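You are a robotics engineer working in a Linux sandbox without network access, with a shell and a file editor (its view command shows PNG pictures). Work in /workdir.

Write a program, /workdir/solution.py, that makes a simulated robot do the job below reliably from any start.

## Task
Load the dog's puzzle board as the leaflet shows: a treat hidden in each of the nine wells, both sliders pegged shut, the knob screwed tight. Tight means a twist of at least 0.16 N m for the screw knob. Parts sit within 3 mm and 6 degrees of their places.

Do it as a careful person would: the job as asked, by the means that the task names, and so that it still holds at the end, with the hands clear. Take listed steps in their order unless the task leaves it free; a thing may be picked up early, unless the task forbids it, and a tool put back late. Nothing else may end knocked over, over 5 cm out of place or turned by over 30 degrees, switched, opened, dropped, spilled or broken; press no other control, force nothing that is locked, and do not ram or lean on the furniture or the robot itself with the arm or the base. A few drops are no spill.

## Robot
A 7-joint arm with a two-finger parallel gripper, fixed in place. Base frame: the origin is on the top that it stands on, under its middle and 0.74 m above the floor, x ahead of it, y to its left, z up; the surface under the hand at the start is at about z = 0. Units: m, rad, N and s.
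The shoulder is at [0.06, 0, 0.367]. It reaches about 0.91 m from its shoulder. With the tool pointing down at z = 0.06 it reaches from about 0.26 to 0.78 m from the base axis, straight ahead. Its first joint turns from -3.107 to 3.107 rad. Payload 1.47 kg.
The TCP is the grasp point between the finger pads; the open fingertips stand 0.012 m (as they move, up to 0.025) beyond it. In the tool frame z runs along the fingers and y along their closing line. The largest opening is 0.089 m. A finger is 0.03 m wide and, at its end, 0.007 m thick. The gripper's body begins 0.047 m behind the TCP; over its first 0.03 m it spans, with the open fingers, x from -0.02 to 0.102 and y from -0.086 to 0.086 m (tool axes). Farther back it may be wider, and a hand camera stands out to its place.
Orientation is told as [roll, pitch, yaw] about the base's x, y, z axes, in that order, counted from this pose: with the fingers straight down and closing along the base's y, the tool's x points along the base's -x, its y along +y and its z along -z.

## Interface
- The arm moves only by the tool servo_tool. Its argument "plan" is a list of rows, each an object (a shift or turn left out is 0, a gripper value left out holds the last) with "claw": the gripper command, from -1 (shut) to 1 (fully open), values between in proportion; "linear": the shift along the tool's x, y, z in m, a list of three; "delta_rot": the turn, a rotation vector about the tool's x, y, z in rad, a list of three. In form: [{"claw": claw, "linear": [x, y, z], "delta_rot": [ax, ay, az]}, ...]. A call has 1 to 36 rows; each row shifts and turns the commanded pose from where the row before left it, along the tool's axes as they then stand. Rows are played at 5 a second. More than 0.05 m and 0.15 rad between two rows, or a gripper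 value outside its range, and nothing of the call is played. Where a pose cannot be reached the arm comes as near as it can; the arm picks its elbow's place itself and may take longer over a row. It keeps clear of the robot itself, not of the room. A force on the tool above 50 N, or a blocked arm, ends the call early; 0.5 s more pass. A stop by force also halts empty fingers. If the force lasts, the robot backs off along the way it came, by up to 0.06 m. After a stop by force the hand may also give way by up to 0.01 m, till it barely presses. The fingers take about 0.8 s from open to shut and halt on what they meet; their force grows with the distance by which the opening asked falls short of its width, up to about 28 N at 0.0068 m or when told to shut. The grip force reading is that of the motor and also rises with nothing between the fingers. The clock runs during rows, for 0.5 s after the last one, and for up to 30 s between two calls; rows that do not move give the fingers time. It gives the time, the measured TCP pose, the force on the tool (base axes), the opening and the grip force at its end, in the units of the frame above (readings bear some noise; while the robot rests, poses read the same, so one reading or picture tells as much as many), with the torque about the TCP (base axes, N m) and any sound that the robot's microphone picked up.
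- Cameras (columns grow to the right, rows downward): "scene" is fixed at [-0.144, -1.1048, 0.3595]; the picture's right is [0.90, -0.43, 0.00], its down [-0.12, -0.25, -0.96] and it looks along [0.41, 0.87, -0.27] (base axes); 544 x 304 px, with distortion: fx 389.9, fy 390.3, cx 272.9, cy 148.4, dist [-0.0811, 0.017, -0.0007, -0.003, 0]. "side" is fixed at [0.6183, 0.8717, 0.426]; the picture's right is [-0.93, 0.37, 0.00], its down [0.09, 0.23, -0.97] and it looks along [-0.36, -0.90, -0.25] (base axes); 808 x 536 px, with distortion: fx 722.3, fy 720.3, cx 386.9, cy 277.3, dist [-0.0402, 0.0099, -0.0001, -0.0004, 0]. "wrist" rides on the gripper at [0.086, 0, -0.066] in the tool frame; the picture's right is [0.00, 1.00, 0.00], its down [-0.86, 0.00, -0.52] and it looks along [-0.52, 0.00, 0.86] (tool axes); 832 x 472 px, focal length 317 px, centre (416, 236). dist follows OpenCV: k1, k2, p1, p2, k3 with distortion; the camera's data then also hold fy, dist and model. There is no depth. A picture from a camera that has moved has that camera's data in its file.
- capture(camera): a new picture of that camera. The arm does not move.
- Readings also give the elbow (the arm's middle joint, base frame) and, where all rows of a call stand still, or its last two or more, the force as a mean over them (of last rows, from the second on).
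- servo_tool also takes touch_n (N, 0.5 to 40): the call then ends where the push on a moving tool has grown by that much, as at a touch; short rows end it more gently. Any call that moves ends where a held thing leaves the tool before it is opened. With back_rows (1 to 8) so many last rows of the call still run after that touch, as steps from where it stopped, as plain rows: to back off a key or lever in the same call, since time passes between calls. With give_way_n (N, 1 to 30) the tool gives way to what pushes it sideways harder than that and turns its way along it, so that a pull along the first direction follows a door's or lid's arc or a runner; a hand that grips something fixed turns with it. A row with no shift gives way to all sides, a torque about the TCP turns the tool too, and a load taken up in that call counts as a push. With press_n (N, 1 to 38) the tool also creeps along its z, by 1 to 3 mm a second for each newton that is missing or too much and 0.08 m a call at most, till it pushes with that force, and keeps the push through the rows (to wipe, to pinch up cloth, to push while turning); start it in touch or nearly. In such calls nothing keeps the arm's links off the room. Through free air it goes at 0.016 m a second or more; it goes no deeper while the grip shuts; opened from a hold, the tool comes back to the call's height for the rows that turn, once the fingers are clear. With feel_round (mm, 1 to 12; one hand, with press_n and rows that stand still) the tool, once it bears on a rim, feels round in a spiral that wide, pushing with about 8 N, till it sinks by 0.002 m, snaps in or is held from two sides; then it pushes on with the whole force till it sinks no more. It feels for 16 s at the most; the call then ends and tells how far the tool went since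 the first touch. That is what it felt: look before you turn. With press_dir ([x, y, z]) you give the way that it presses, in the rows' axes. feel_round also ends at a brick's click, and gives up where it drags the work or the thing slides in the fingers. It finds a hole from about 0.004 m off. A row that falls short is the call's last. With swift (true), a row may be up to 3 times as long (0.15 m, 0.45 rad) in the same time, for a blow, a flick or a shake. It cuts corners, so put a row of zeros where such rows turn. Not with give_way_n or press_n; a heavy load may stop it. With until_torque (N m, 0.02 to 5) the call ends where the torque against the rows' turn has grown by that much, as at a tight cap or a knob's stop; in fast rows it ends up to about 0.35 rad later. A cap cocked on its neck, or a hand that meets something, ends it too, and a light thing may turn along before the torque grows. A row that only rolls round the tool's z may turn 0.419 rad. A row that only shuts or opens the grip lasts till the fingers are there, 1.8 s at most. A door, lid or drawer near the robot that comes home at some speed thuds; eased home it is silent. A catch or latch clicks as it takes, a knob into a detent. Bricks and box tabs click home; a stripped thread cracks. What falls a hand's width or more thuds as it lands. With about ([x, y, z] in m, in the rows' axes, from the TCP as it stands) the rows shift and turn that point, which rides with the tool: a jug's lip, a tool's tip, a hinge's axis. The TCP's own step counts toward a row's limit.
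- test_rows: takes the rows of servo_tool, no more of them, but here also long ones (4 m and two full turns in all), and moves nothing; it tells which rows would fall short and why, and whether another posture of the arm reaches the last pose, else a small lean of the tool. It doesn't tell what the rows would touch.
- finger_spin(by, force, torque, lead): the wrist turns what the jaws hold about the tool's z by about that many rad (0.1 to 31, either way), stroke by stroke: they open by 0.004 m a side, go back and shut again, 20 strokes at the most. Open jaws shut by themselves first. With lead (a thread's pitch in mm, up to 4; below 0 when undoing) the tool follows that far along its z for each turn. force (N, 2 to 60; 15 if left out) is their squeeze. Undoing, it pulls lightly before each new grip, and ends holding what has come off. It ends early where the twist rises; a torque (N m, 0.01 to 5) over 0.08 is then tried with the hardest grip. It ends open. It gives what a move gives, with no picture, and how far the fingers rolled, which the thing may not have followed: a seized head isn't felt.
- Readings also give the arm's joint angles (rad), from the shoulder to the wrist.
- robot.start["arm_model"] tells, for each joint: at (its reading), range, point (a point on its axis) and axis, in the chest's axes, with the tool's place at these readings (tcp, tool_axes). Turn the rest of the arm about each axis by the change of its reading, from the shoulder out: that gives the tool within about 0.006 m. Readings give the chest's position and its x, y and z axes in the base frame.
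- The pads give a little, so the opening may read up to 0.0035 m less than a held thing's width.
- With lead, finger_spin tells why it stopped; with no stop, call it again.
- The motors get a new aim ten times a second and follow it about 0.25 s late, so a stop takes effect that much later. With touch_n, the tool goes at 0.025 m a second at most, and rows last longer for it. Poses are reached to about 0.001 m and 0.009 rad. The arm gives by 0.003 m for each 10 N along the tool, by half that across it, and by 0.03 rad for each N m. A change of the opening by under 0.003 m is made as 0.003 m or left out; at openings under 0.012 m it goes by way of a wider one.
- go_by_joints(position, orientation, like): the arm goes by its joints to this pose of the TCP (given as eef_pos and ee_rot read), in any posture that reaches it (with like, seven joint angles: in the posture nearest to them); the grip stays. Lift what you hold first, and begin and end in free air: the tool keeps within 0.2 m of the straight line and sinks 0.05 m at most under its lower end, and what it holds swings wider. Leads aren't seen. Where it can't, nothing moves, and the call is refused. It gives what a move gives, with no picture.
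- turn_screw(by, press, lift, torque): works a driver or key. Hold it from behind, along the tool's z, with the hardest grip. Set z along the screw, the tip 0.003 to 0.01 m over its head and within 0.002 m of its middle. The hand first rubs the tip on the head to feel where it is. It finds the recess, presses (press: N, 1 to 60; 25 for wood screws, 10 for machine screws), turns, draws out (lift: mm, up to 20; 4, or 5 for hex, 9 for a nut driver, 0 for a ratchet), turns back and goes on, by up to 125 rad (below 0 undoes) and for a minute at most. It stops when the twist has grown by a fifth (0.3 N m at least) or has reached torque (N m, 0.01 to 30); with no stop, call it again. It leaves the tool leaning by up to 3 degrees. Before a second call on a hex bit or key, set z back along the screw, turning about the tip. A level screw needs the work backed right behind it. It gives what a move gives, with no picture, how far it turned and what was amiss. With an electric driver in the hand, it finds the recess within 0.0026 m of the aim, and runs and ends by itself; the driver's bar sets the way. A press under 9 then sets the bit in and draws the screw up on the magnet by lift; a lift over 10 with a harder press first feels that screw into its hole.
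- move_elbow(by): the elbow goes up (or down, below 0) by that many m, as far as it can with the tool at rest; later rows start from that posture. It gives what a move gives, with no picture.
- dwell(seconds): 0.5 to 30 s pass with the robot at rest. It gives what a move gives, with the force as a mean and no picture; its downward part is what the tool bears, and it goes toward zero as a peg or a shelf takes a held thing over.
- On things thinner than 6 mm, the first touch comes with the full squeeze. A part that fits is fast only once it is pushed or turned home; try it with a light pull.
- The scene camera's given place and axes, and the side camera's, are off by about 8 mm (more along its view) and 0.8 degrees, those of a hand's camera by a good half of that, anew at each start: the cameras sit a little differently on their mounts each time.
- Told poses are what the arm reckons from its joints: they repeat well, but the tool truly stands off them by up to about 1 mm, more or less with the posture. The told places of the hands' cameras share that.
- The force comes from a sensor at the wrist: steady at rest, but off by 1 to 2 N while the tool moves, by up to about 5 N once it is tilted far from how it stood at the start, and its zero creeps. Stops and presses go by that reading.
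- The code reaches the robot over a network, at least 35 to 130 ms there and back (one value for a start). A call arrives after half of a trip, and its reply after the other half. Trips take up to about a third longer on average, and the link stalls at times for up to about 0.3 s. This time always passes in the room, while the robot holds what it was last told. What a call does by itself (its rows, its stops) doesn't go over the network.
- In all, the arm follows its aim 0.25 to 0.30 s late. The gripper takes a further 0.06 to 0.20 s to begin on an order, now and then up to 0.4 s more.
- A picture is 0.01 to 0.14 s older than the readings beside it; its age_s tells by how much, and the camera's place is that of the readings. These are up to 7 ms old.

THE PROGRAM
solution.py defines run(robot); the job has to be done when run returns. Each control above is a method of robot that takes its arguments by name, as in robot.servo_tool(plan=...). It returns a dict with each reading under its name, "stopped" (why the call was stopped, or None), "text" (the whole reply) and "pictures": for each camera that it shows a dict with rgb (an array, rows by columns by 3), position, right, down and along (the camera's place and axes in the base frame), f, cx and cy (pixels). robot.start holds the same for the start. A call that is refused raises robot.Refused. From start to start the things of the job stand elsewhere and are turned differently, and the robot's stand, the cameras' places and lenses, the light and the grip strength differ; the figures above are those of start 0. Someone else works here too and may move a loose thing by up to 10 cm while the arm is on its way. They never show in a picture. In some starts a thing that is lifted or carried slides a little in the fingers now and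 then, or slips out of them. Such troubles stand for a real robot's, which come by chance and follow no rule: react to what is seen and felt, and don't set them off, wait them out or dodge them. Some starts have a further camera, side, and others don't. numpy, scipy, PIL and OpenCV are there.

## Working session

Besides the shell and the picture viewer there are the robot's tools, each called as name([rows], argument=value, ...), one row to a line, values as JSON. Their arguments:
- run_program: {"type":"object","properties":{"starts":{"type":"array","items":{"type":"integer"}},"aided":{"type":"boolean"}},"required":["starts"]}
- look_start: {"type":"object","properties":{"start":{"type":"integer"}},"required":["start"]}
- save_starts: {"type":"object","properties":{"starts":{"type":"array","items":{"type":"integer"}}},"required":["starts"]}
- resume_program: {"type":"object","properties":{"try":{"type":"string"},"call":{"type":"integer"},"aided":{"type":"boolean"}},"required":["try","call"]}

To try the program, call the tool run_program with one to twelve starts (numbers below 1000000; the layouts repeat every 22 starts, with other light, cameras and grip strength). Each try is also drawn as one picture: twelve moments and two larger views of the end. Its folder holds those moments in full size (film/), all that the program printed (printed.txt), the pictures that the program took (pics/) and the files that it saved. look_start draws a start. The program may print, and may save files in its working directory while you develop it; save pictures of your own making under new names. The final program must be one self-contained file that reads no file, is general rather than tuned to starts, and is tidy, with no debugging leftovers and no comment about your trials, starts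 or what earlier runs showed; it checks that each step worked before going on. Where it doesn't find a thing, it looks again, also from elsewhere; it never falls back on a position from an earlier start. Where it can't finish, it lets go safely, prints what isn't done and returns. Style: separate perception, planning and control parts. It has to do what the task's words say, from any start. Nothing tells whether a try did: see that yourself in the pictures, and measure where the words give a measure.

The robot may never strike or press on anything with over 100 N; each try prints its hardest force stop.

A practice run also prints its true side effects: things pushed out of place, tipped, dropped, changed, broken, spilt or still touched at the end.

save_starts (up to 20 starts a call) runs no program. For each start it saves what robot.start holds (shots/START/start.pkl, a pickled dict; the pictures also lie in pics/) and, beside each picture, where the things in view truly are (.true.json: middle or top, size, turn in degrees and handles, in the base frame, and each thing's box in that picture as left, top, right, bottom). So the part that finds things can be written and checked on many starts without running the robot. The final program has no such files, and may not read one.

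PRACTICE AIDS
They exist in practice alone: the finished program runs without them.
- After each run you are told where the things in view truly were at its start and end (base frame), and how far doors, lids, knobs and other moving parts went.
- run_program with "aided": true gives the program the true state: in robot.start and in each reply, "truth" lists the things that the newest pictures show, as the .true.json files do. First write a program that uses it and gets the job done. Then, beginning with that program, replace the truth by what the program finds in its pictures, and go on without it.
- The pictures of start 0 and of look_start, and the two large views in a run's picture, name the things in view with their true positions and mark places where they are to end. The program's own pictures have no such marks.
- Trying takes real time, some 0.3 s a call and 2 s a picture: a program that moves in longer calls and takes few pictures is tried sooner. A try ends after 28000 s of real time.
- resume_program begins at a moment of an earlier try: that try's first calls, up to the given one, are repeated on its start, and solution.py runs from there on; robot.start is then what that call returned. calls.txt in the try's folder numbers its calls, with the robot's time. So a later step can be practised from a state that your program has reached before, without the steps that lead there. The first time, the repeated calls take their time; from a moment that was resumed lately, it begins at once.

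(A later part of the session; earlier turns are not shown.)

View /tmp/a.png

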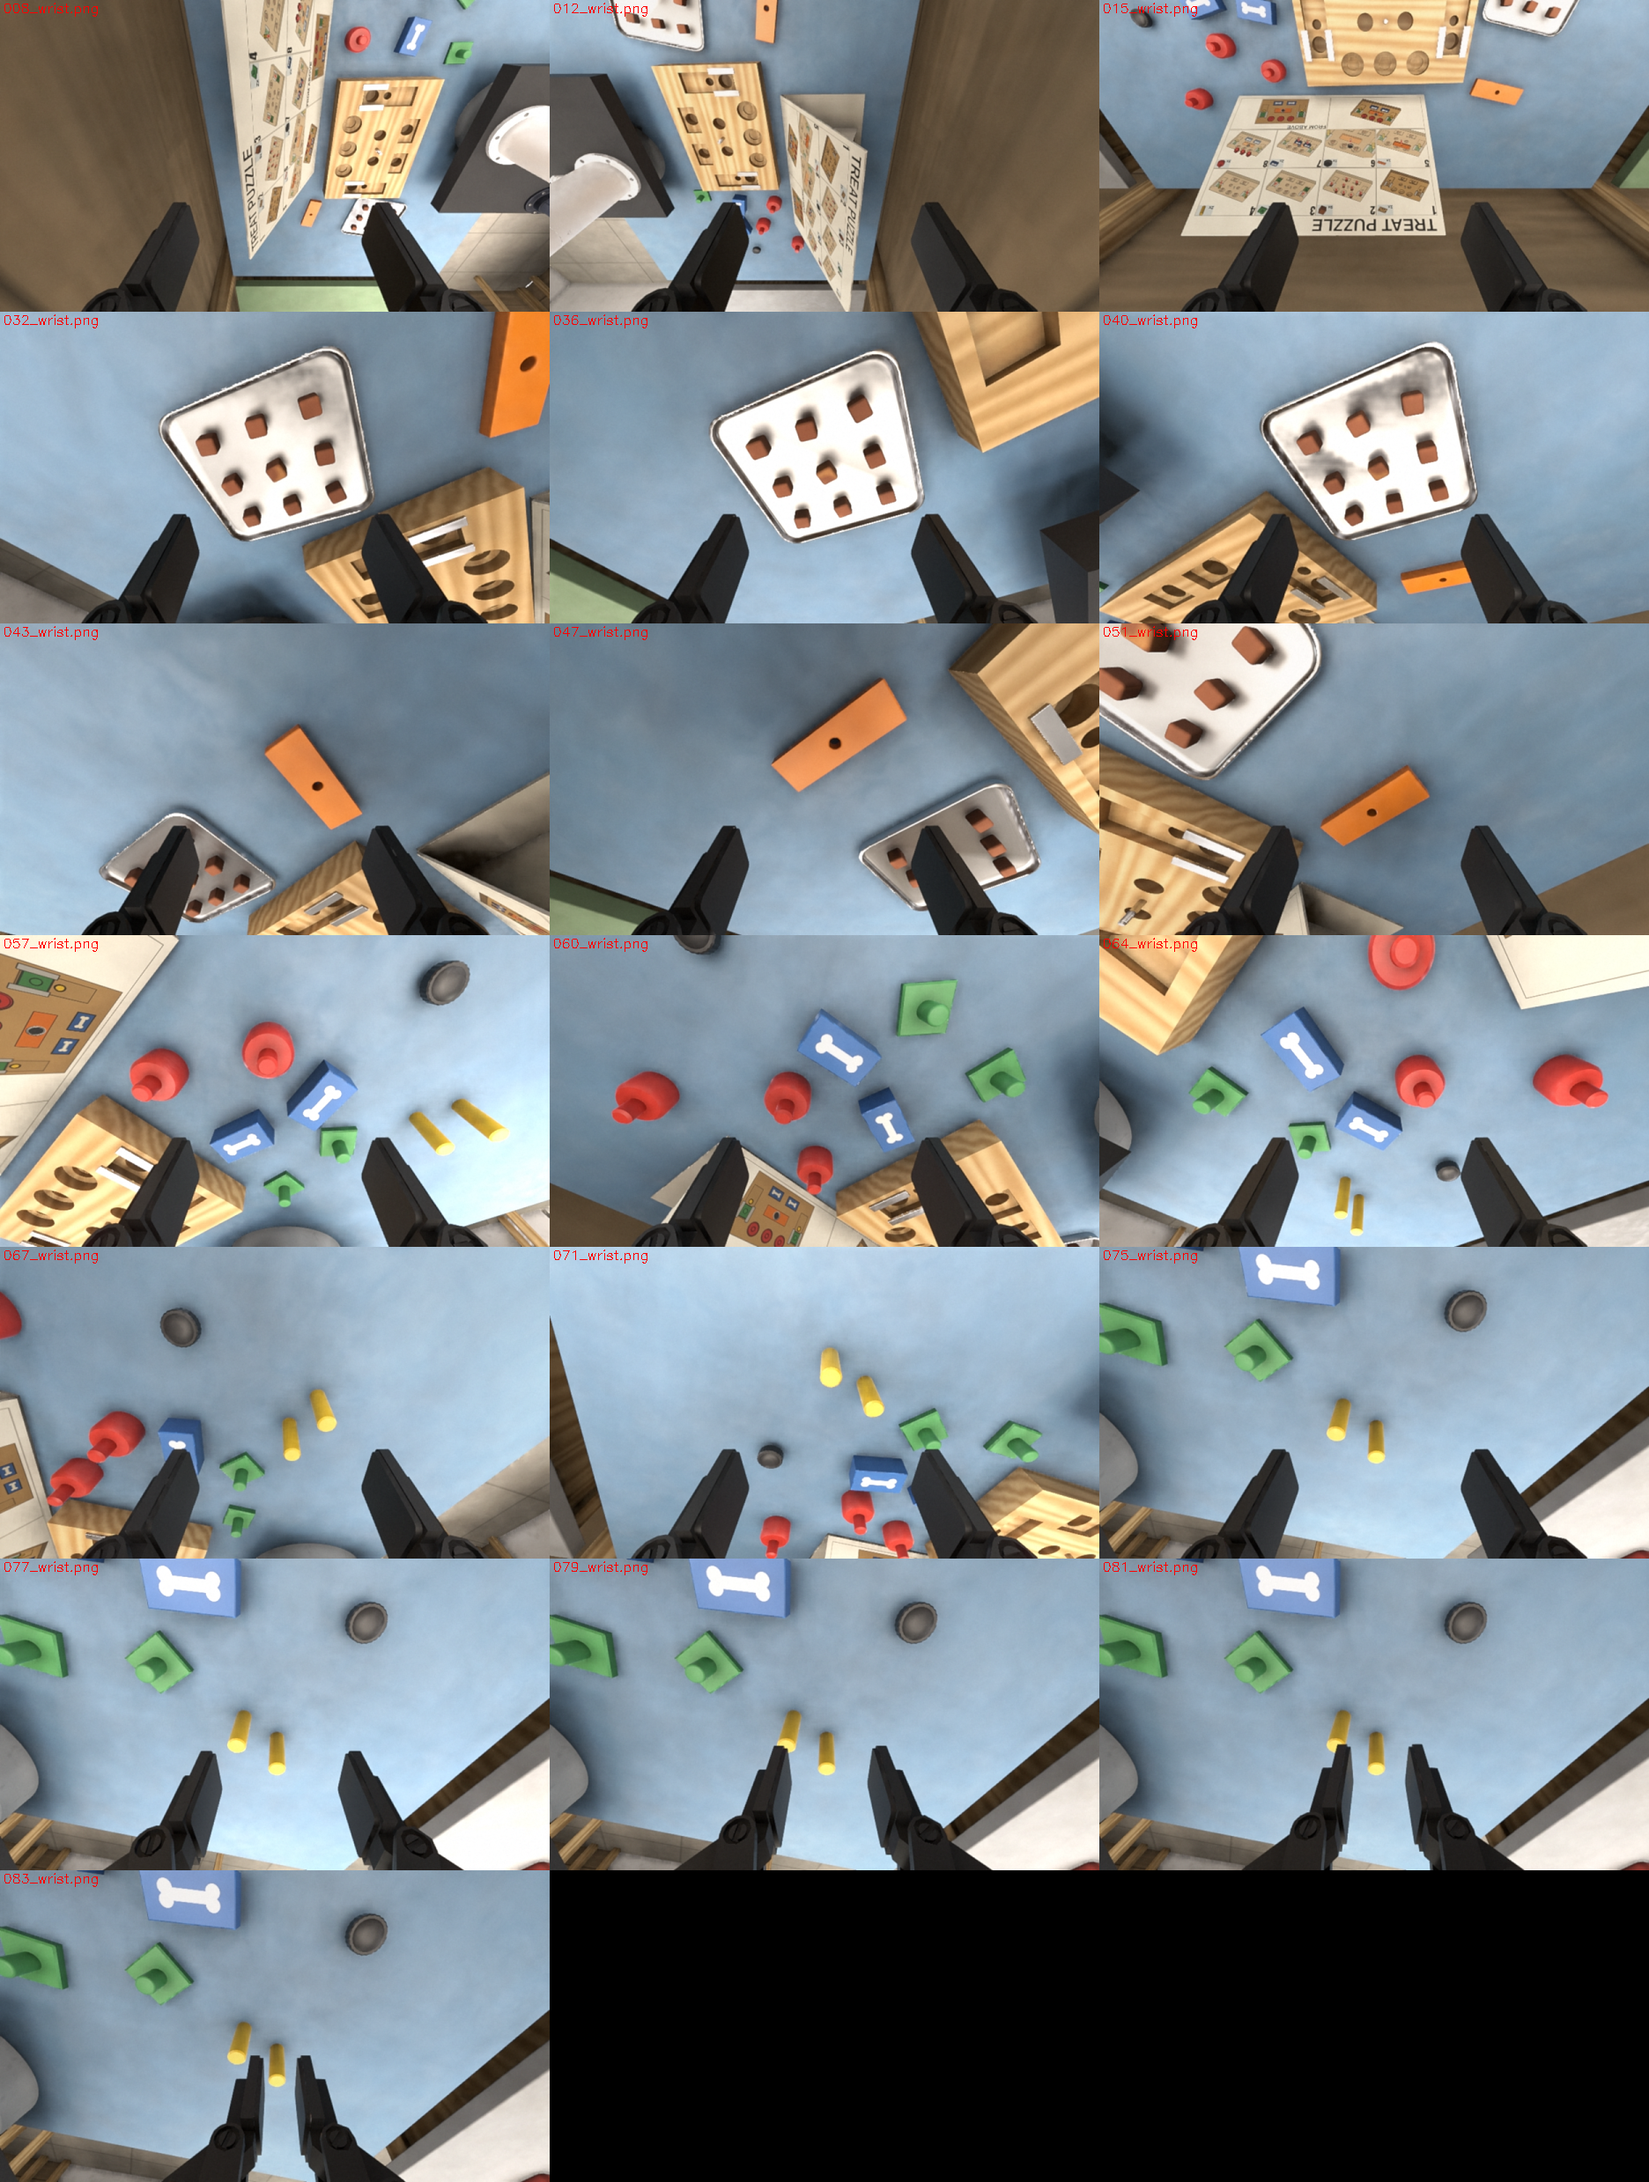

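```bash
mkdir -p /workdir/src; cd /workdir; cat > src/a_math.py <<'E'
"""Loads the dog's treat puzzle in the order that its leaflet shows.

Parts of this file: geometry, models, perception, planning, control, the job.
Poses are 4 x 4 matrices in the base frame; units are m, rad and N.
"""
import itertools
from dataclasses import dataclass, field

import cv2
import numpy as np
from scipy.ndimage import map_coordinates
from scipy.spatial.transform import Rotation

# =============================================================================
# Geometry
# =============================================================================

UP = np.array([0.0, 0.0, 1.0])


def shift(x=0.0, y=0.0, z=0.0):
    pose = np.eye(4)
    pose[:3, 3] = x, y, z
    return pose


def turn(x=0.0, y=0.0, z=0.0):
    pose = np.eye(4)
    pose[:3, :3] = cv2.Rodrigues(np.array([x, y, z], float))[0]
    return pose


def flat_pose(x, y, z, yaw):
    return shift(x, y, z) @ turn(z=yaw)


def inverse(pose):
    out = np.eye(4)
    out[:3, :3] = pose[:3, :3].T
    out[:3, 3] = -pose[:3, :3].T @ pose[:3, 3]
    return out


def apply(pose, points):
    return np.asarray(points) @ pose[:3, :3].T + pose[:3, 3]


def rotvec(pose):
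    return Rotation.from_matrix(pose[:3, :3]).as_rotvec()


def yaw_of(pose):
    return float(np.arctan2(pose[1, 0], pose[0, 0]))


def tilt_of(pose):
    """The angle between the pose's z axis and straight up."""
    return float(np.arccos(np.clip(pose[2, 2], -1, 1)))


def wrap(angle, period=2 * np.pi):
    return (angle + period / 2) % period - period / 2


def norm(vector):
    return float(np.linalg.norm(vector))


def gap(a, b):
    """The level distance between two poses."""
    return norm(a[:2, 3] - b[:2, 3])


def ring(radius, z, count=36):
    angles = np.arange(count) * 2 * np.pi / count
    return np.c_[radius * np.cos(angles), radius * np.sin(angles), np.full(count, z)]


def lathe(*profile):
    """The corners of a convex turned body, from (radius, z) pairs."""
    return np.vstack([ring(radius, z) for radius, z in profile])


def cuboid(xs, ys, zs):
    return np.array(list(itertools.product(xs, ys, zs)), float)


def bevelled_box(half_x, half_y, height, bevel):
    """The corners of a box that stands on z = 0 and has its edges broken."""
    cuts = bevel * (1 - np.eye(3))
    return np.vstack([cuboid((cx - half_x, half_x - cx), (cy - half_y, half_y - cy), (cz, height - cz))
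                      for cx, cy, cz in cuts])


def box_distance(points, low, high):
    """Signed distance from points to a box with its edges along the axes."""
    out = np.maximum(np.asarray(low) - points, points - np.asarray(high))
    return np.linalg.norm(np.maximum(out, 0), axis=-1) + np.minimum(out.max(axis=-1), 0)


def robust_fit(residuals, size, scale, spread, rounds=4):
    """Gauss-Newton from zero with Cauchy weights; spread is each unknown's prior deviation."""
    x, spread = np.zeros(size), np.asarray(spread, float)
    for _ in range(rounds):
        r = residuals(x)
        jac = np.stack([(residuals(x + 1e-5 * e) - r) / 1e-5 for e in np.eye(size)], axis=1)
        weight = 1 / (1 + (r / scale) ** 2)
        normal = jac.T @ (jac * weight[:, None]) + np.diag(spread ** -2)
        x -= np.linalg.solve(normal, jac.T @ (weight * r) + x / spread ** 2)
    return x
E
cat > tools/m2.py <<'E'
import sys,pickle
exec(open('src/a_math.py').read())
log=pickle.load(open('runs/005_start1/log.pkl','rb'))
R0=np.diag([-1.,1,-1])
def tool(r):
    T=np.eye(4);T[:3,:3]=Rotation.from_euler('xyz',r['ee_rot']).as_matrix()@R0;T[:3,3]=r['eef_pos'];return T
def cam(p):
    T=np.eye(4);T[:3,:3]=np.c_[p['right'],p['down'],p['along']];T[:3,3]=p['position'];return T
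for tag,r,p in log[::4]:
    M=inverse(tool(r))@cam(p);print(tag,M[:3,3].round(4),M[:3,:3].T.round(4).tolist(),p['age_s'])
E
python3 tools/m2.py; python3 - <<'E'
import cv2,glob
P='/workdir/runs/005_start1/pics/'
a=cv2.imread(sorted(glob.glob(P+'*side.png'))[-1]);b=cv2.imread(sorted(glob.glob(P+'*scene.png'))[-1])
import pickle,numpy as np
o=[]
for s,c,box in((3,'scene',(290,0,410,110)),(13,'scene',(140,0,260,110)),(14,'scene',(100,0,220,110)),(12,'scene',(170,20,290,130)),(20,'scene',(120,10,240,120)),(18,'scene',(280,0,400,110))):
    im=pickle.load(open(f'/workdir/shots/{s}/start.pkl','rb'))['pictures'][c]['rgb'][box[1]:box[3],box[0]:box[2],::-1]
    o.append(cv2.resize(im,None,fx=3.5,fy=3.5,interpolation=cv2.INTER_CUBIC))
cv2.imwrite('/tmp/a.png',np.vstack([np.hstack(o[:3]),np.hstack(o[3:])]))
E
```

```text
leaf [ 0.086   0.0004 -0.0666] [[-0.0003, 1.0, 0.0001], [-0.856, -0.0001, -0.5169], [-0.5169, -0.0003, 0.856]] 0.083
board [ 0.086   0.0003 -0.0663] [[-0.0019, 1.0, -0.0004], [-0.8561, -0.0019, -0.5169], [-0.5169, -0.0007, 0.8561]] 0.101
tray [ 0.0869  0.0002 -0.0666] [[-0.0015, 1.0, 0.0006], [-0.8558, -0.001, -0.5173], [-0.5173, -0.0013, 0.8557]] 0.095
parts [ 0.0857 -0.0001 -0.0665] [[-0.0003, 1.0, 0.0], [-0.8563, -0.0003, -0.5165], [-0.5165, -0.0002, 0.8563]] 0.105
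parts2 [ 0.0868  0.0003 -0.0665] [[-0.001, 1.0, -0.0011], [-0.8561, -0.0014, -0.5167], [-0.5167, 0.0005, 0.8561]] 0.088
fing [ 0.0861 -0.0004 -0.0666] [[-0.0004, 1.0, 0.0003], [-0.856, -0.0002, -0.5169], [-0.517, -0.0005, 0.8559]] 0.077
```

View /tmp/a.png

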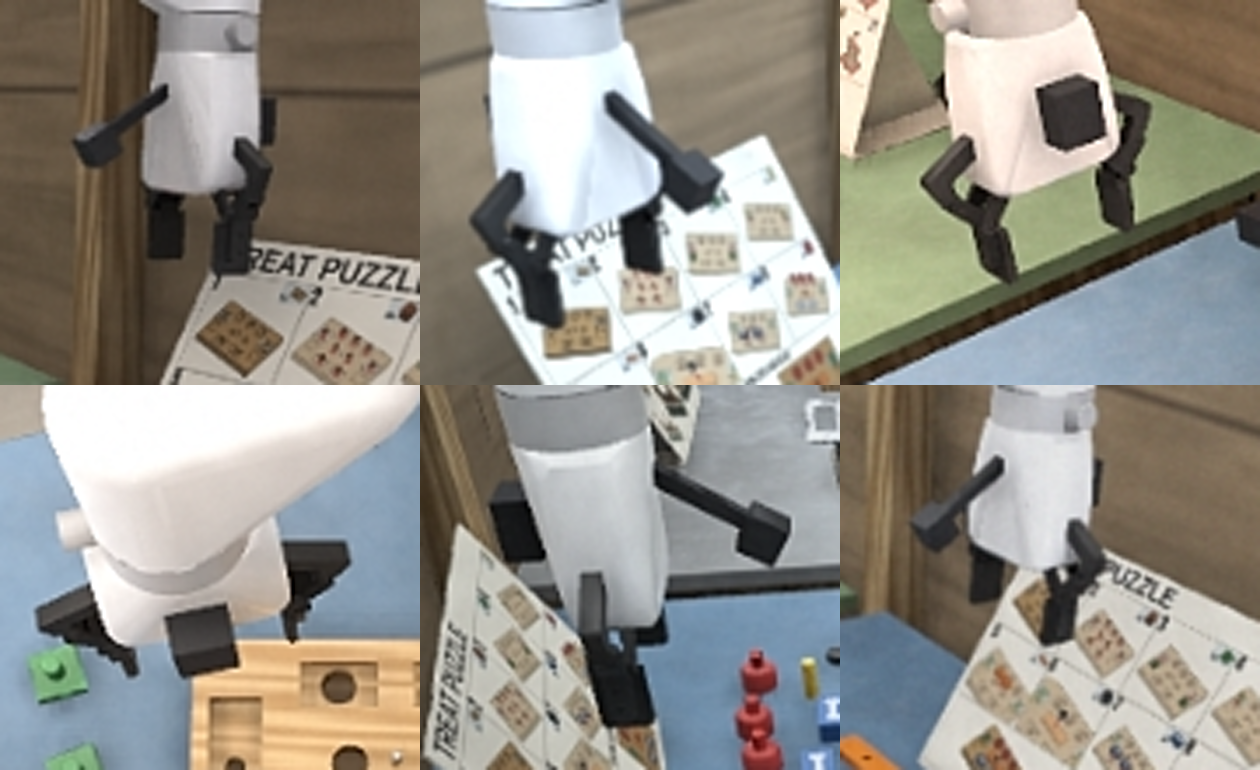

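```bash
cd /workdir; cat > tools/m3.py <<'E'
import sys,pickle
exec(open('src/a_math.py').read())
log=pickle.load(open('runs/005_start1/log.pkl','rb'))
R0=np.diag([-1.,1,-1])
def tool(r):
    T=np.eye(4);T[:3,:3]=Rotation.from_euler('xyz',r['ee_rot']).as_matrix()@R0;T[:3,3]=r['eef_pos'];return T
def cam(p):
    T=np.eye(4);T[:3,:3]=np.c_[p['right'],p['down'],p['along']];T[:3,3]=p['position'];return T
st=pickle.load(open('shots/1/start.pkl','rb'));am=st['arm_model']
def fk(q):
    T=np.eye(4)
    for a,p,d in zip(am['axis'],am['point'],np.array(q)-am['at']):
        T=T@shift(*p)@turn(*(np.array(a)*d))@shift(*-np.array(p))
    E=np.eye(4);E[:3,:3]=np.array(am['tool_axes']).T;E[:3,3]=am['tcp']
    return shift(0,0,.367)@T@E
M0=shift(.0862,0,-.0665)@turn(y=-np.arcsin(.517))@turn(z=np.pi/2)
for tag,r,p in log:
    D=inverse(tool(r))@cam(p)@inverse(M0);F=inverse(fk(r['joint angles']))@cam(p)@inverse(M0)
    print(tag,(D[:3,3]*1e3).round(1),(rotvec(D)*1e3).round(1),'|',(F[:3,3]*1e3).round(1),(rotvec(F)*1e3).round(1),r['eef_pos'],p['position'])
E
python3 tools/m3.py
```

```text
leaf [-0.2  0.3 -0.1] [0.1 0.1 0.3] | [ 0.1  0.5 -0.3] [ 0.2 -0.2  1.8] [0.5502, -0.0967, 0.4189] [ 0.5501 -0.1828  0.4853]
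leaf [ 0.6 -0.6 -0.1] [-0.3 -0.3  0.2] | [ 0.3  0.1 -0.2] [-0.6  0.4  3. ] [0.55, 0.1965, 0.4189] [0.5496 0.2831 0.4858]
leaf [0.6 0.5 0.2] [0.2 0.2 1.3] | [0.8 0.4 0.4] [1.7 0.5 0.9] [0.4034, 0.0499, 0.4194] [0.3163 0.0505 0.4853]
board [-0.  -0.6 -0.1] [ 0.7 -0.7  0.1] | [-0.2 -0.9  0.2] [ 0.  -0.7 -0.1] [0.3588, 0.0659, 0.1968] [0.4449 0.0662 0.2635]
board [-0.2  0.1  0.2] [-0.4  0.1  1.9] | [-0.5  0.3  0.1] [-0.2 -1.2  2.1] [0.3097, 0.0176, 0.1968] [ 0.3093 -0.0683  0.2633]
board [ 1.  -0.6 -0.1] [ 0.2 -0.7 -0.1] | [ 1.  -0.9  0.2] [1.3 0.1 0.8] [0.3099, 0.1147, 0.1965] [0.3092 0.2021 0.2628]
tray [ 0.5 -0.5  0.1] [1.3 0.3 0.1] | [ 0.4 -0.6  0.2] [ 0.5 -0.5  1. ] [0.2492, 0.3547, 0.1154] [0.2955 0.4278 0.182 ]
tray [-0.2 -0.2  0.1] [-0.2  0.5  0.6] | [0.4 0.7 0.5] [-2.2 -0.5  2.7] [0.2543, 0.3302, 0.115] [0.3266 0.284  0.1817]
tray [ 0.7  0.  -0.1] [ 0.6 -0.3  1.6] | [ 0.9 -0.5  0.4] [ 1.5 -0.2  1.2] [0.2257, 0.3493, 0.1148] [0.1528 0.3969 0.1812]
bar [ 0.2 -0.7  0.1] [ 1.1 -0.8  1.4] | [ 0.4 -0.3  0.3] [-0.3 -0.6  0.3] [0.4293, 0.3578, 0.1067] [0.495 0.414 0.173]
bar [-0.1 -0.1  0. ] [-0.8  0.   1.2] | [-0.8  0.4  0.2] [-1.7 -1.  -0.4] [0.4277, 0.341, 0.1068] [0.4834 0.2754 0.1733]
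bar [ 0.6 -0.3  0.2] [-0.3 -0.5  0.9] | [ 1.5 -0.   0. ] [ 0.3  0.1 -0.7] [0.4121, 0.3596, 0.1073] [0.3561 0.426  0.1736]
parts [-0.4 -0.1  0.1] [0.  0.6 0.3] | [-0.3 -0.4 -0.1] [-0.4 -0.2 -0.5] [0.3233, -0.2511, 0.1248] [ 0.389  -0.3064  0.1911]
parts [-0.   0.6  0. ] [-0.1 -0.9  1.8] | [-0.2  1.2  0.4] [-2.1 -0.3  0. ] [0.2988, -0.2537, 0.1248] [ 0.2427 -0.3192  0.1912]
parts [ 0.4 -0.6 -0. ] [-0.  -0.4  0.9] | [ 0.6 -0.8  0.1] [0.7 0.5 1.7] [0.3211, -0.2268, 0.125] [ 0.3767 -0.1604  0.1915]
parts2 [-0.5  0.1 -0.3] [-0.6 -0.2  1.7] | [-0.3 -0.1 -0.1] [-0.3 -0.8 -0.2] [0.2064, -0.3763, 0.1248] [ 0.2373 -0.4563  0.1916]
parts2 [0.7 0.3 0.1] [-1.1  0.3  1. ] | [1.  1.1 0.2] [-0.6 -0.2  3.6] [0.1839, -0.366, 0.1256] [ 0.1026 -0.3969  0.1919]
parts2 [-0.1 -0.4 -0.1] [ 0.2 -0.   0.5] | [ 0.2 -0.2  0. ] [-0.8 -0.1  1.2] [0.216, -0.3535, 0.1251] [ 0.2963 -0.3221  0.1915]
fing [-0.1 -0.4 -0.1] [0.3 0.  0.4] | [ 0.2 -0.3  0. ] [-0.7 -0.   1.2] [0.216, -0.3535, 0.1251] [ 0.2963 -0.322   0.1915]
fing [-0.1 -0.4  0. ] [0.3 0.1 0.4] | [ 0.2 -0.3  0.1] [-0.7 -0.   1.2] [0.216, -0.3535, 0.1251] [ 0.2963 -0.322   0.1914]
fing [-0.1 -0.4 -0.1] [0.3 0.  0.4] | [ 0.2 -0.8  0.2] [ 1.3 -0.4  1.2] [0.216, -0.3535, 0.1251] [ 0.2963 -0.322   0.1915]
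fing [-0.1 -0.4 -0.1] [0.3 0.1 0.4] | [ 0.2 -0.3  0. ] [-0.7 -0.   1.2] [0.216, -0.3535, 0.1251] [ 0.2963 -0.322   0.1915]
fing [-0.1 -0.4 -0.1] [0.3 0.  0.4] | [ 0.2 -0.3  0. ] [-0.7 -0.   1.2] [0.216, -0.3535, 0.1251] [ 0.2963 -0.322   0.1915]
```

```bash
cd /workdir; cat > src/c_view.py <<'E'


# =============================================================================
# Perception: pictures
# =============================================================================

class View:
    """One picture with its camera. Only the hand's camera has a tool pose and a jaw opening."""

    def __init__(self, picture, opening=None, mount_fix=None):
        self.rgb = np.ascontiguousarray(picture["rgb"])
        self.told = np.eye(4)
        axes = np.c_[picture["right"], picture["down"], picture["along"]]
        self.told[:3, :3] = Rotation.from_matrix(axes).as_matrix()
        self.told[:3, 3] = picture["position"]
        self.pose = self.told if mount_fix is None else self.told @ mount_fix
        self.focal = np.array([picture["f"], picture.get("fy", picture["f"])], float)
        self.centre = np.array([picture["cx"], picture["cy"]], float) - 0.5
        self.radial = np.asarray(picture.get("dist", (0.0, 0.0)), float)[:2]
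        self.shape = self.rgb.shape[:2]
        self.smooth = cv2.GaussianBlur(self.rgb.astype(np.float32), (0, 0), 0.7)
        self.hue, self.sat, self.val = cv2.split(cv2.cvtColor(self.smooth, cv2.COLOR_RGB2HSV))
        self.opening = opening
        self.tool = None if opening is None else self.told @ inverse(CAMERA_MOUNT)
        self.fingers = np.zeros(self.shape, bool)
        if opening is not None:
            self.fingers = self.silhouette([apply(self.tool, h) for h in finger_hulls(opening)],
                                           grow=14 if mount_fix is None else 3)

    @property
    def eye(self):
        return self.pose[:3, 3]

    def project(self, points, pose=None):
        """Pixels of points; those behind the camera land far outside the picture."""
        pose = self.pose if pose is None else pose
        local = (points - pose[:3, 3]) @ pose[:3, :3]
        flat = local[..., :2] / np.maximum(local[..., 2:], 2e-3)
        if self.radial.any():
            r2 = np.minimum((flat ** 2).sum(-1, keepdims=True), 1.5)
            flat = flat * (1 + self.radial[0] * r2 + self.radial[1] * r2 ** 2)
        return flat * self.focal + self.centre

    def on_plane(self, pixels, z):
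        """Where the rays through pixels of the hand's camera meet a level plane."""
        flat = (np.asarray(pixels, float) - self.centre) / self.focal
        rays = np.concatenate([flat, np.ones_like(flat[..., :1])], -1) @ self.pose[:3, :3].T
        return self.eye + rays * ((z - self.eye[2]) / np.minimum(rays[..., 2:], -0.02))

    def inside(self, pixels, margin=1):
        return ((pixels >= margin) & (pixels <= np.array(self.shape[::-1]) - 1 - margin)).all(-1)

    def lookup(self, image, pixels):
        index = np.clip(np.rint(pixels), 0, np.array(self.shape[::-1]) - 1).astype(int)
        return image[index[..., 1], index[..., 0]]

    def silhouette(self, hulls, grow=0):
        """The pixels that these convex bodies cover."""
        mask = np.zeros(self.shape, np.uint8)
        for corners in hulls:
            if ((corners - self.eye) @ self.pose[:3, 2]).max() > 0.01:
                pixels = np.clip(self.project(corners), -2e4, 2e4)
                cv2.fillConvexPoly(mask, cv2.convexHull(np.rint(pixels * 16).astype(np.int32)), 1, shift=4)
        if grow:
            mask = cv2.dilate(mask, np.ones((2 * grow + 1, 2 * grow + 1), np.uint8))
        return mask > 0

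    def outline(self, hulls, step=2.5):
        """Points on the outline of a union of convex bodies, with their outward normals in the picture."""
        polygons, found = [], []
        for corners in hulls:
            pixels = self.project(corners)
            order = cv2.convexHull(pixels.astype(np.float32), returnPoints=False)[:, 0]
            polygons.append((corners[order], pixels[order]))
        for corners, pixels in polygons:
            sides = np.roll(pixels, -1, 0) - pixels
            lengths = np.linalg.norm(sides, axis=1) + 1e-9
            ends = np.cumsum(lengths)
            along = np.arange(step / 2, ends[-1], max(step, ends[-1] / 400))
            side = np.searchsorted(ends, along)
            share = 1 - (ends[side] - along) / lengths[side]
            points = corners[side] + (np.roll(corners, -1, 0) - corners)[side] * share[:, None]
            normals = np.c_[sides[:, 1], -sides[:, 0]][side] / lengths[side, None]
            keep = np.ones(len(points), bool)
            for _, other in polygons:
                if other is not pixels:
                    keep &= polygon_distance(self.project(points), other) > 2
            found.append((points[keep], normals[keep]))
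        return np.vstack([f[0] for f in found]), np.vstack([f[1] for f in found])

    def profiles(self, image, pixels, normals, offsets):
        at = pixels[:, None] + normals[:, None] * offsets[None, :, None]
        return map_coordinates(image, [at[..., 1], at[..., 0]], order=1, mode="nearest")


def polygon_distance(pixels, polygon):
    """About how far pixels lie outside a convex polygon (below zero: inside)."""
    sides = np.roll(polygon, -1, 0) - polygon
    normals = np.c_[sides[:, 1], -sides[:, 0]] / (np.linalg.norm(sides, axis=1)[:, None] + 1e-9)
    return (pixels @ normals.T - (polygon * normals).sum(1)).max(1)


def peak(strength, offsets, allowed=None):
    """For each row, the offset of its highest local maximum and the strength there."""
    left, mid, right = strength[:, :-2], strength[:, 1:-1], strength[:, 2:]
    height = np.where((mid >= left) & (mid > right), mid, 0)
    if allowed is not None:
        height = height * allowed[:, 1:-1]
    rows, best = np.arange(len(mid)), height.argmax(1)
    a, b, c = left[rows, best], mid[rows, best], right[rows, best]
    fraction = np.clip(0.5 * (a - c) / np.minimum(a - 2 * b + c, -1e-6), -0.5, 0.5)
    return offsets[best + 1] + fraction * (offsets[1] - offsets[0]), height[rows, best]


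@dataclass
class Edges:
    """Model points, the edges found for them in a view, and how many were looked for."""
    view: View
    points: np.ndarray
    pixels: np.ndarray
    normals: np.ndarray
    sought: int

    def residuals(self, pose, camera=None):
        return ((self.view.project(apply(pose, self.points), camera) - self.pixels) * self.normals).sum(1)

    def support(self, pose, within=1.0):
        return int((np.abs(self.residuals(pose)) < within).sum())
E
cat > src/d_board.py <<'E'


# =============================================================================
# Perception: the board, the camera's mount and the leaflet
# =============================================================================

def board_rims():
    """Points on the board's rims, and for each the level direction from wood into air."""
    points, away = [], []

    def line(a, b, direction):
        count = int(norm(np.subtract(b, a)) / 0.004)
        points.append(np.linspace((*a, BOARD_TOP), (*b, BOARD_TOP), count + 2)[1:-1])
        away.append(np.tile((*direction, 0.0), (count, 1)))

    def rectangle(x, y, half_x, half_y, sign):
        for s in (-1, 1):
            line((x - half_x, y + s * half_y), (x + half_x, y + s * half_y), (0, sign * s))
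            line((x + s * half_x, y - half_y), (x + s * half_x, y + half_y), (sign * s, 0))

    def circle(x, y, radius):
        points.append(ring(radius, BOARD_TOP) + (x, y, 0))
        away.append(-ring(1, 0))

    rectangle(0, 0, *BOARD_HALF, 1)
    for x, y in MIDDLE_WELLS:
        circle(x, y, 0.0143)
    for x, y in CUP_SEATS:
        circle(x, y, 0.0223)
    for x, y in POCKETS:
        rectangle(x, y, 0.0309, 0.0179, -1)
    for x in CHANNELS:
        line((x - 0.021, CHANNEL_ENDS[0]), (x + 0.021, CHANNEL_ENDS[0]), (0, 1))
        for s in (-1, 1):
            line((x + s * 0.0209, CHANNEL_ENDS[0]), (x + s * 0.0209, 0.0), (-s, 0))
    return np.vstack(points), np.vstack(away)


RIM_POINTS, RIM_AWAY = board_rims()


def board_edges(view, board, reach, hidden=None):
    """Looks for the step from bright wood to something darker near each rim point."""
    world = apply(board, RIM_POINTS)
    pixels = view.project(world)
    tangents = view.project(apply(board, RIM_POINTS + 1e-4 * np.cross(UP, RIM_AWAY))) - pixels
    normals = np.c_[tangents[:, 1], -tangents[:, 0]] / (np.linalg.norm(tangents, axis=1)[:, None] + 1e-12)
    airward = view.project(apply(board, RIM_POINTS + 1e-4 * RIM_AWAY)) - pixels
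    normals *= np.sign((normals * airward).sum(1))[:, None]
    blocked = view.fingers if hidden is None else view.fingers | hidden
    seen = view.inside(pixels, reach + 2) & ~view.lookup(blocked, pixels)
    pixels, normals = pixels[seen], normals[seen]
    offsets = np.arange(-reach - 1.5, reach + 1.6, 0.5)
    red = view.profiles(view.smooth[..., 0], pixels, normals, offsets)
    offset, strength = peak(red[:, :-4] - red[:, 4:], offsets[2:-2])
    good = strength > 9
    return Edges(view, RIM_POINTS[seen][good], (pixels + normals * offset[:, None])[good], normals[good],
                 int(seen.sum()))


def fit_board(view, board, hidden=None, reaches=(8, 4, 2)):
    """The board's pose on the table from one view, and the share of its visible rims that agree."""
    for reach in reaches:
        edges = board_edges(view, board, reach, hidden)
        if len(edges.points) < 30:
            return board, 0.0
        x = robust_fit(lambda x: edges.residuals(board @ flat_pose(x[0], x[1], 0, x[2])),
                       3, reach / 4, (0.02, 0.02, 0.2))
        board = board @ flat_pose(x[0], x[1], 0, x[2])
    return board, edges.support(board, 1.2) / max(edges.sought, 80)


def calibrate(views, board, mount_fix):
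    """The correction to the camera's told mount, and the board's pose, that fit all views at once."""
    for reach in (10, 6, 3, 2):
        for view in views:
            view.pose = view.told @ mount_fix
        found = [board_edges(view, board, reach) for view in views]
        start = np.r_[mount_fix[:3, 3], rotvec(mount_fix)]

        def unpack(x):
            m = start + x[4:]
            return board @ flat_pose(*x[:4]), shift(*m[:3]) @ turn(*m[3:])

        def residuals(x):
            pose, fix = unpack(x)
            return np.concatenate([e.residuals(pose, e.view.told @ fix) for e in found])

        board, mount_fix = unpack(robust_fit(residuals, 10, reach / 4, (0.02, 0.02, 2e-5, 0.1) + (0.005,) * 6))
    agree = [e.support(board @ np.eye(4)) / max(e.sought, 1) for e in found]
    return board, mount_fix, agree


def top_view(view, image, z, cell):
    """An image laid onto a level plane as a map, zero where the camera doesn't see it."""
    xs, ys = np.arange(*WORK_AREA[0], cell), np.arange(*WORK_AREA[1], cell)
    grid = np.stack([*np.meshgrid(xs, ys), np.full((len(ys), len(xs)), z)], -1)
    pixels = view.project(grid)
    seen = view.inside(pixels) & ~view.lookup(view.fingers, pixels)
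    return (view.lookup(image, pixels) * seen).astype(np.float32), grid


def is_table(view):
    return (view.hue > 190) & (view.hue < 235) & (view.sat > 0.13) & (view.val > 35)


def is_wood(view):
    return (view.hue > 18) & (view.hue < 56) & (view.sat > 0.24) & (view.sat < 0.7) & (view.val > 50)


def guess_boards(view, cell=0.005):
    """Poses where a wooden rectangle of the board's size lies on the blue table, the likeliest first."""
    wood, grid = top_view(view, is_wood(view), BOARD_TOP, cell)
    table, _ = top_view(view, is_table(view), BOARD_TOP, cell)
    known, _ = top_view(view, np.ones(view.shape), BOARD_TOP, cell)
    span = np.arange(-46, 47) * cell
    patch = np.stack([*np.meshgrid(span, span), np.zeros((len(span), len(span)))], -1)
    guesses = []
    for yaw in np.arange(0, np.pi, np.pi / 45):
        outside = (np.abs(apply(turn(z=-yaw), patch))[..., :2] - BOARD_HALF).max(-1)
        core, border = (outside < 0).astype(np.float32), ((outside > 0) & (outside < 0.03)).astype(np.float32)
        score = (cv2.filter2D(1.5 * wood - 0.5 * known - table, -1, core / core.sum(), borderType=cv2.BORDER_CONSTANT)
                 + cv2.filter2D(table - 1.5 * wood, -1, border / border.sum(), borderType=cv2.BORDER_CONSTANT))
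        best = np.unravel_index(score.argmax(), score.shape)
        guesses.append((float(score[best]), flat_pose(*grid[best][:2], 0, yaw)))
    guesses.sort(key=lambda g: -g[0])
    return [pose for score, pose in guesses[:3] if score > 0.45]


def find_board(view, hidden=None):
    """The board's pose from a view of the hand's camera, or None."""
    fits = [fit_board(view, pose @ turn(z=flip), hidden, (10, 6, 4, 2))
            for pose in guess_boards(view) for flip in (0, np.pi)]
    if not fits:
        return None
    board, agreement = max(fits, key=lambda f: f[1])
    reverse = fit_board(view, board @ turn(z=np.pi), hidden, (2,))[1]
    return board if agreement > 0.55 and agreement > reverse + 0.1 else None
E
cat > src/b_models.py <<'E'


# =============================================================================
# Models: the robot's hand, the board and the parts
# =============================================================================

WORK_AREA = ((-0.35, 1.0), (-0.95, 0.95))
CAMERA_MOUNT = shift(0.0863, 0, -0.0665) @ turn(y=-0.5433) @ turn(z=np.pi / 2)
FULL_OPENING = 0.0889


def tip_reach(opening):
    """How far the fingertips stand beyond the TCP: the fingers swing on 55 mm links."""
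    return float(np.sqrt(0.055 ** 2 - (0.0355 - (FULL_OPENING - opening) / 2) ** 2) - 0.030)


def finger_hulls(opening):
    """The fingers as the camera sees them, as convex bodies in the tool frame."""
    inner, tip, hulls = opening / 2, tip_reach(opening), []
    for s in (-1, 1):
        hulls.append(cuboid((-0.015, 0.015), (s * inner, s * (inner + 0.007)), (tip, tip - 0.045)))
    return hulls


BOARD_HALF = (0.160, 0.105)
BOARD_TOP = 0.037
MIDDLE_WELLS = ((-0.036, -0.004), (0.036, -0.004))
CUP_SEATS = ((-0.064, 0.066), (0.0, 0.066), (0.064, 0.066))
POCKETS = ((-0.045, -0.068), (0.045, -0.068))
CHANNELS = (-0.126, 0.126)
CHANNEL_ENDS = (-0.0569, 0.0529)
E
cat > tools/lib.py <<'E'
import glob,pickle,json,sys,time
for f in sorted(glob.glob('/workdir/src/*.py')): exec(compile(open(f).read(),f,'exec'))
np.set_printoptions(suppress=True,linewidth=200)
def save(name,im): cv2.imwrite(name,np.ascontiguousarray(im[:,:,::-1]))
def tile(ims,cols):
    ims=list(ims)
    while len(ims)%cols: ims.append(ims[0]*0)
    return np.vstack([np.hstack(ims[i:i+cols]) for i in range(0,len(ims),cols)])
def zoom(view,box,k,pts=(),cols=((0,255,0),(255,0,255),(0,0,255))):
    x0,y0,x1,y1=[int(b) for b in box]
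    pad=cv2.copyMakeBorder(view.rgb,300,300,300,300,cv2.BORDER_CONSTANT)
    im=cv2.resize(pad[y0+300:y1+300,x0+300:x1+300],None,fx=k,fy=k,interpolation=cv2.INTER_CUBIC)
    for P,c in zip(pts,cols):
        for u in P: cv2.circle(im,tuple(int(round(a)) for a in np.clip((u-(x0,y0)+.5)*k-.5,-9999,9999)),1,c,-1)
    return im
E
cat > tools/m4.py <<'E'
exec(open('tools/lib.py').read())
log=pickle.load(open('runs/005_start1/log.pkl','rb'))
R0=np.diag([-1.,1,-1])
def tool(r):
    T=np.eye(4);T[:3,:3]=Rotation.from_euler('xyz',r['ee_rot']).as_matrix()@R0;T[:3,3]=r['eef_pos'];return T
for mode in('tool','cam'):
    V=[View(p,r['opening']) for t,r,p in log]
    if mode=='tool':
        for v,(t,r,p) in zip(V,log): v.told=v.pose=tool(r)@CAMERA_MOUNT
    t=time.time();b=find_board(V[1]);print(time.time()-t,b[:3,3],yaw_of(b))
    vs=V[:6]+[V[6],V[8],V[11],V[12]]
    b,fix,ag=calibrate(vs,b,np.eye(4));print(mode,b[:3,3],np.degrees(yaw_of(b)),fix[:3,3]*1e3,rotvec(fix)*1e3,np.round(ag,2))
    for v in vs:
        v.pose=v.told@fix;b2,a=fit_board(v,b);print(((b2-b)[:2,3]*1e3).round(2),round(np.degrees(yaw_of(b2)-yaw_of(b)),2),round(a,2),end=' | ')
    print()
pickle.dump((b,fix),open('/tmp/cal5.pkl','wb'))
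V=[View(p,r['opening'],fix) for t,r,p in log]
v=V[2];print(v.on_plane([[210.6,145],[493,145]],0))
for z in(.25,.27,.29):print(z,v.on_plane([[124,355.6],[524,355.6]],z))
k=832/557
print('plate',V[0].on_plane(np.array([[510,66],[438,216]])*k,.1),V[0].on_plane(np.array([[510,66],[446,206]])*k,.1))
ims=[]
for v in (V[18],V[20],V[21]):
    ims.append(zoom(v,(216,250,616,472),2.5,[v.outline([apply(v.tool,h) for h in finger_hulls(v.opening)])[0]and 0] if 0 else [v.project(v.outline([apply(v.tool,h) for h in finger_hulls(v.opening)],6)[0])]))
save('/tmp/a.png',np.clip(tile(ims[:2],1).astype(float)**.6*255**.4,0,255).astype(np.uint8))
E
python3 tools/m4.py
```

```text
0.4823486804962158 [0.31393954 0.06420129 0.        ] -1.5502190724353095
tool [ 0.3107114   0.0661843  -0.00000018] -88.81671369029482 [-2.60529591 -1.23765031  2.14338323] [ 1.62354699 -3.46672333  0.36495393] [0.94 0.98 0.99 0.98 0.96 0.96 0.93 0.95 0.87 0.95]
[ 0.13 -0.34] 0.01 0.94 | [0.06 0.01] -0.02 0.98 | [ 0.31 -0.15] 0.08 0.99 | [0.28 0.01] -0.03 0.97 | [-0.15  0.23] 0.06 0.96 | [-0.11 -0.1 ] -0.06 0.96 | [-0.21  0.2 ] -0.08 0.94 | [-0.14  0.84] -0.01 0.97 | [ 0.22 -0.07] 0.09 0.88 | [-0.05 -0.57] 0.01 0.95 | 
0.4533824920654297 [0.31340806 0.06465462 0.        ] -1.5505974642352438
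cam [0.31027857 0.06667045 0.00000018] -88.85141485228941 [-2.37589703 -0.92639368  2.12368374] [ 2.05692228 -3.43238313  0.38182276] [0.94 0.98 0.99 0.97 0.96 0.96 0.92 0.96 0.86 0.9 ]
[ 0.01 -0.36] 0.02 0.94 | [ 0.17 -0.11] -0.01 0.98 | [0.28 0.11] 0.04 0.99 | [0.25 0.04] 0.01 0.97 | [-0.05  0.13] -0.02 0.96 | [-0.06 -0.07] -0.04 0.96 | [-0.24  0.47] -0.09 0.94 | [-0.19  0.14] -0.04 0.96 | [ 0.2  -0.11] 0.07 0.88 | [-0.13 -0.83] 0.05 0.96 | 
[[ 0.44846903 -0.26559044  0.        ]
 [ 0.44959032  0.16387681  0.        ]]
0.25 [[ 0.6153084  -0.28053302  0.25      ]
 [ 0.61514478  0.16741679  0.25      ]]
0.27 [[ 0.58966988 -0.25232282  0.27      ]
 [ 0.5895203   0.15717723  0.27      ]]
0.29 [[ 0.56403135 -0.22411262  0.29      ]
 [ 0.56389582  0.14693766  0.29      ]]
plate [[ 0.1670885  -0.13070444  0.1       ]
 [ 0.15060137  0.2193979   0.1       ]] [[ 0.1670885  -0.13070444  0.1       ]
 [ 0.14443614  0.18525945  0.1       ]]
```

View /tmp/a.png

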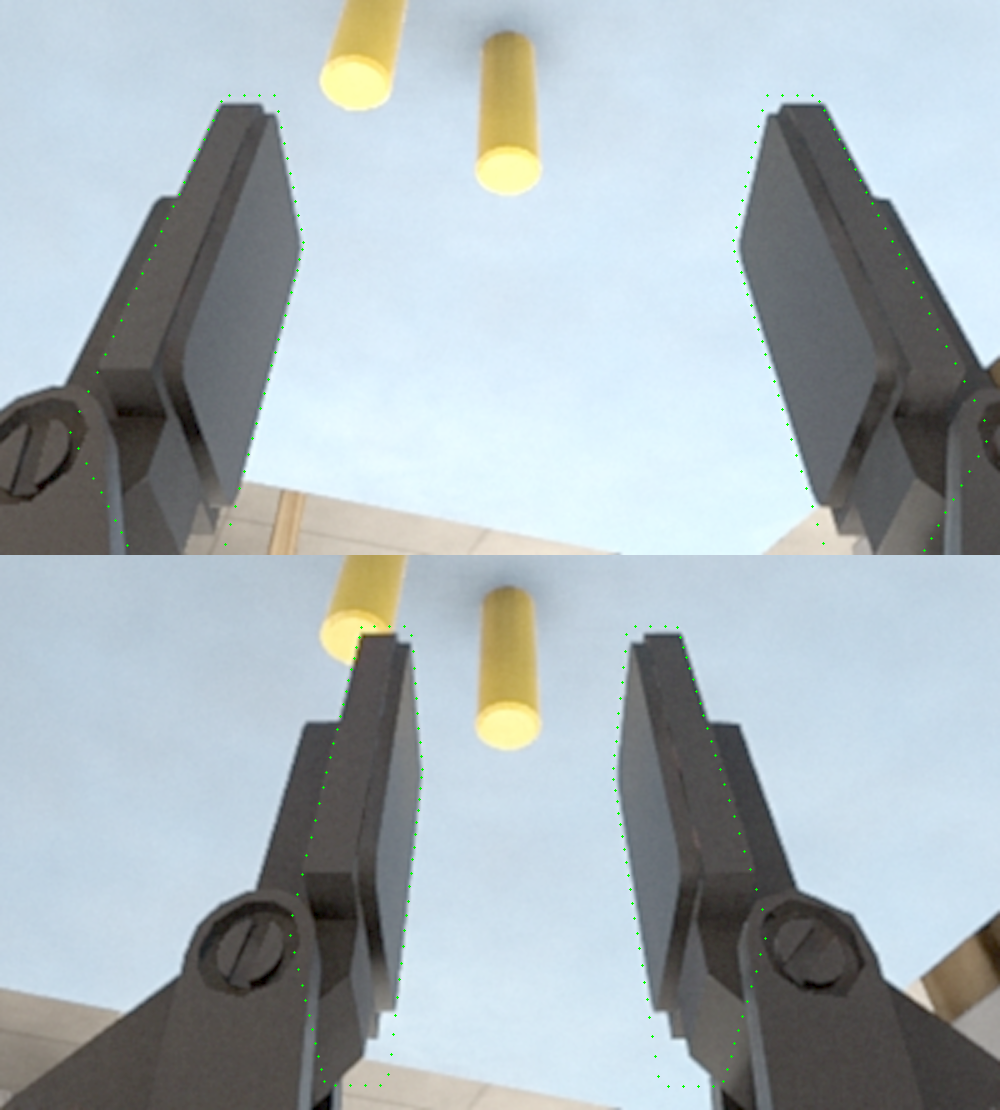

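```bash
cd /workdir; python3 - <<'E'
import re
s=open('src/b_models.py').read()
a=s.index('        hulls.append(cuboid((-0.015');b=s.index('    return hulls')
s=s[:a]+'''        def slab(half_x, near, far, front, back):
            return cuboid((-half_x, half_x), (s * (inner + near), s * (inner + far)), (tip - front, tip - back))

        hulls += [slab(0.015, 0, 0.007, 0.0005, 0.045), slab(0.015, 0.005, 0.0105, 0.014, 0.055),
                  np.vstack([slab(0.02, 0.004, 0.018, 0.034, 0.065),
                             cuboid((-0.015, 0.015), (s * 0.02, s * (inner + 0.046)), (tip - 0.075,))])]
'''+s[b:]
open('src/b_models.py','w').write(s)
E
cat > tools/m5.py <<'E'
exec(open('tools/lib.py').read())
log=pickle.load(open('runs/005_start1/log.pkl','rb'));b,fix=pickle.load(open('/tmp/cal5.pkl','rb'))
V=[View(p,r['opening'],fix) for t,r,p in log]
k=832/557
def px(i,x,y): return np.array([x%557,y%316])*k
items={'slider':(13,940,1020,.008),'peg':(17,1356,1440,.025),'knob':(12,450,997,.008),'bar':(10,846,753,.008),'cup':(13,655,1110,.02),'treat':(7,870,412,.012)}
ims=[]
for n,(i,x,y,z) in items.items():
    u=px(i,x,y);print(n,V[i].on_plane(u,z).round(4))
    r=110 if n=='bar' else 55
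    ims.append(zoom(V[i],(u[0]-r,u[1]-r,int(u[0]-r)+2*r,int(u[1]-r)+2*r),440/(2*r)))
for i,x,y in((14,1467,1186),(15,183,1346)):
    u=px(i,x,y);r=44;ims.append(zoom(V[i],(u[0]-r,u[1]-r,int(u[0]-r)+2*r,int(u[1]-r)+2*r),5))
save('/tmp/a.png',tile(ims,4))
E
python3 tools/m5.py
```

```text
slider [ 0.2001 -0.2449  0.008 ]
peg [ 0.1707 -0.3301  0.025 ]
knob [ 0.2968 -0.3953  0.008 ]
bar [0.4378 0.3201 0.008 ]
cup [ 0.4444 -0.3492  0.02  ]
treat [0.2762 0.2871 0.012 ]
```

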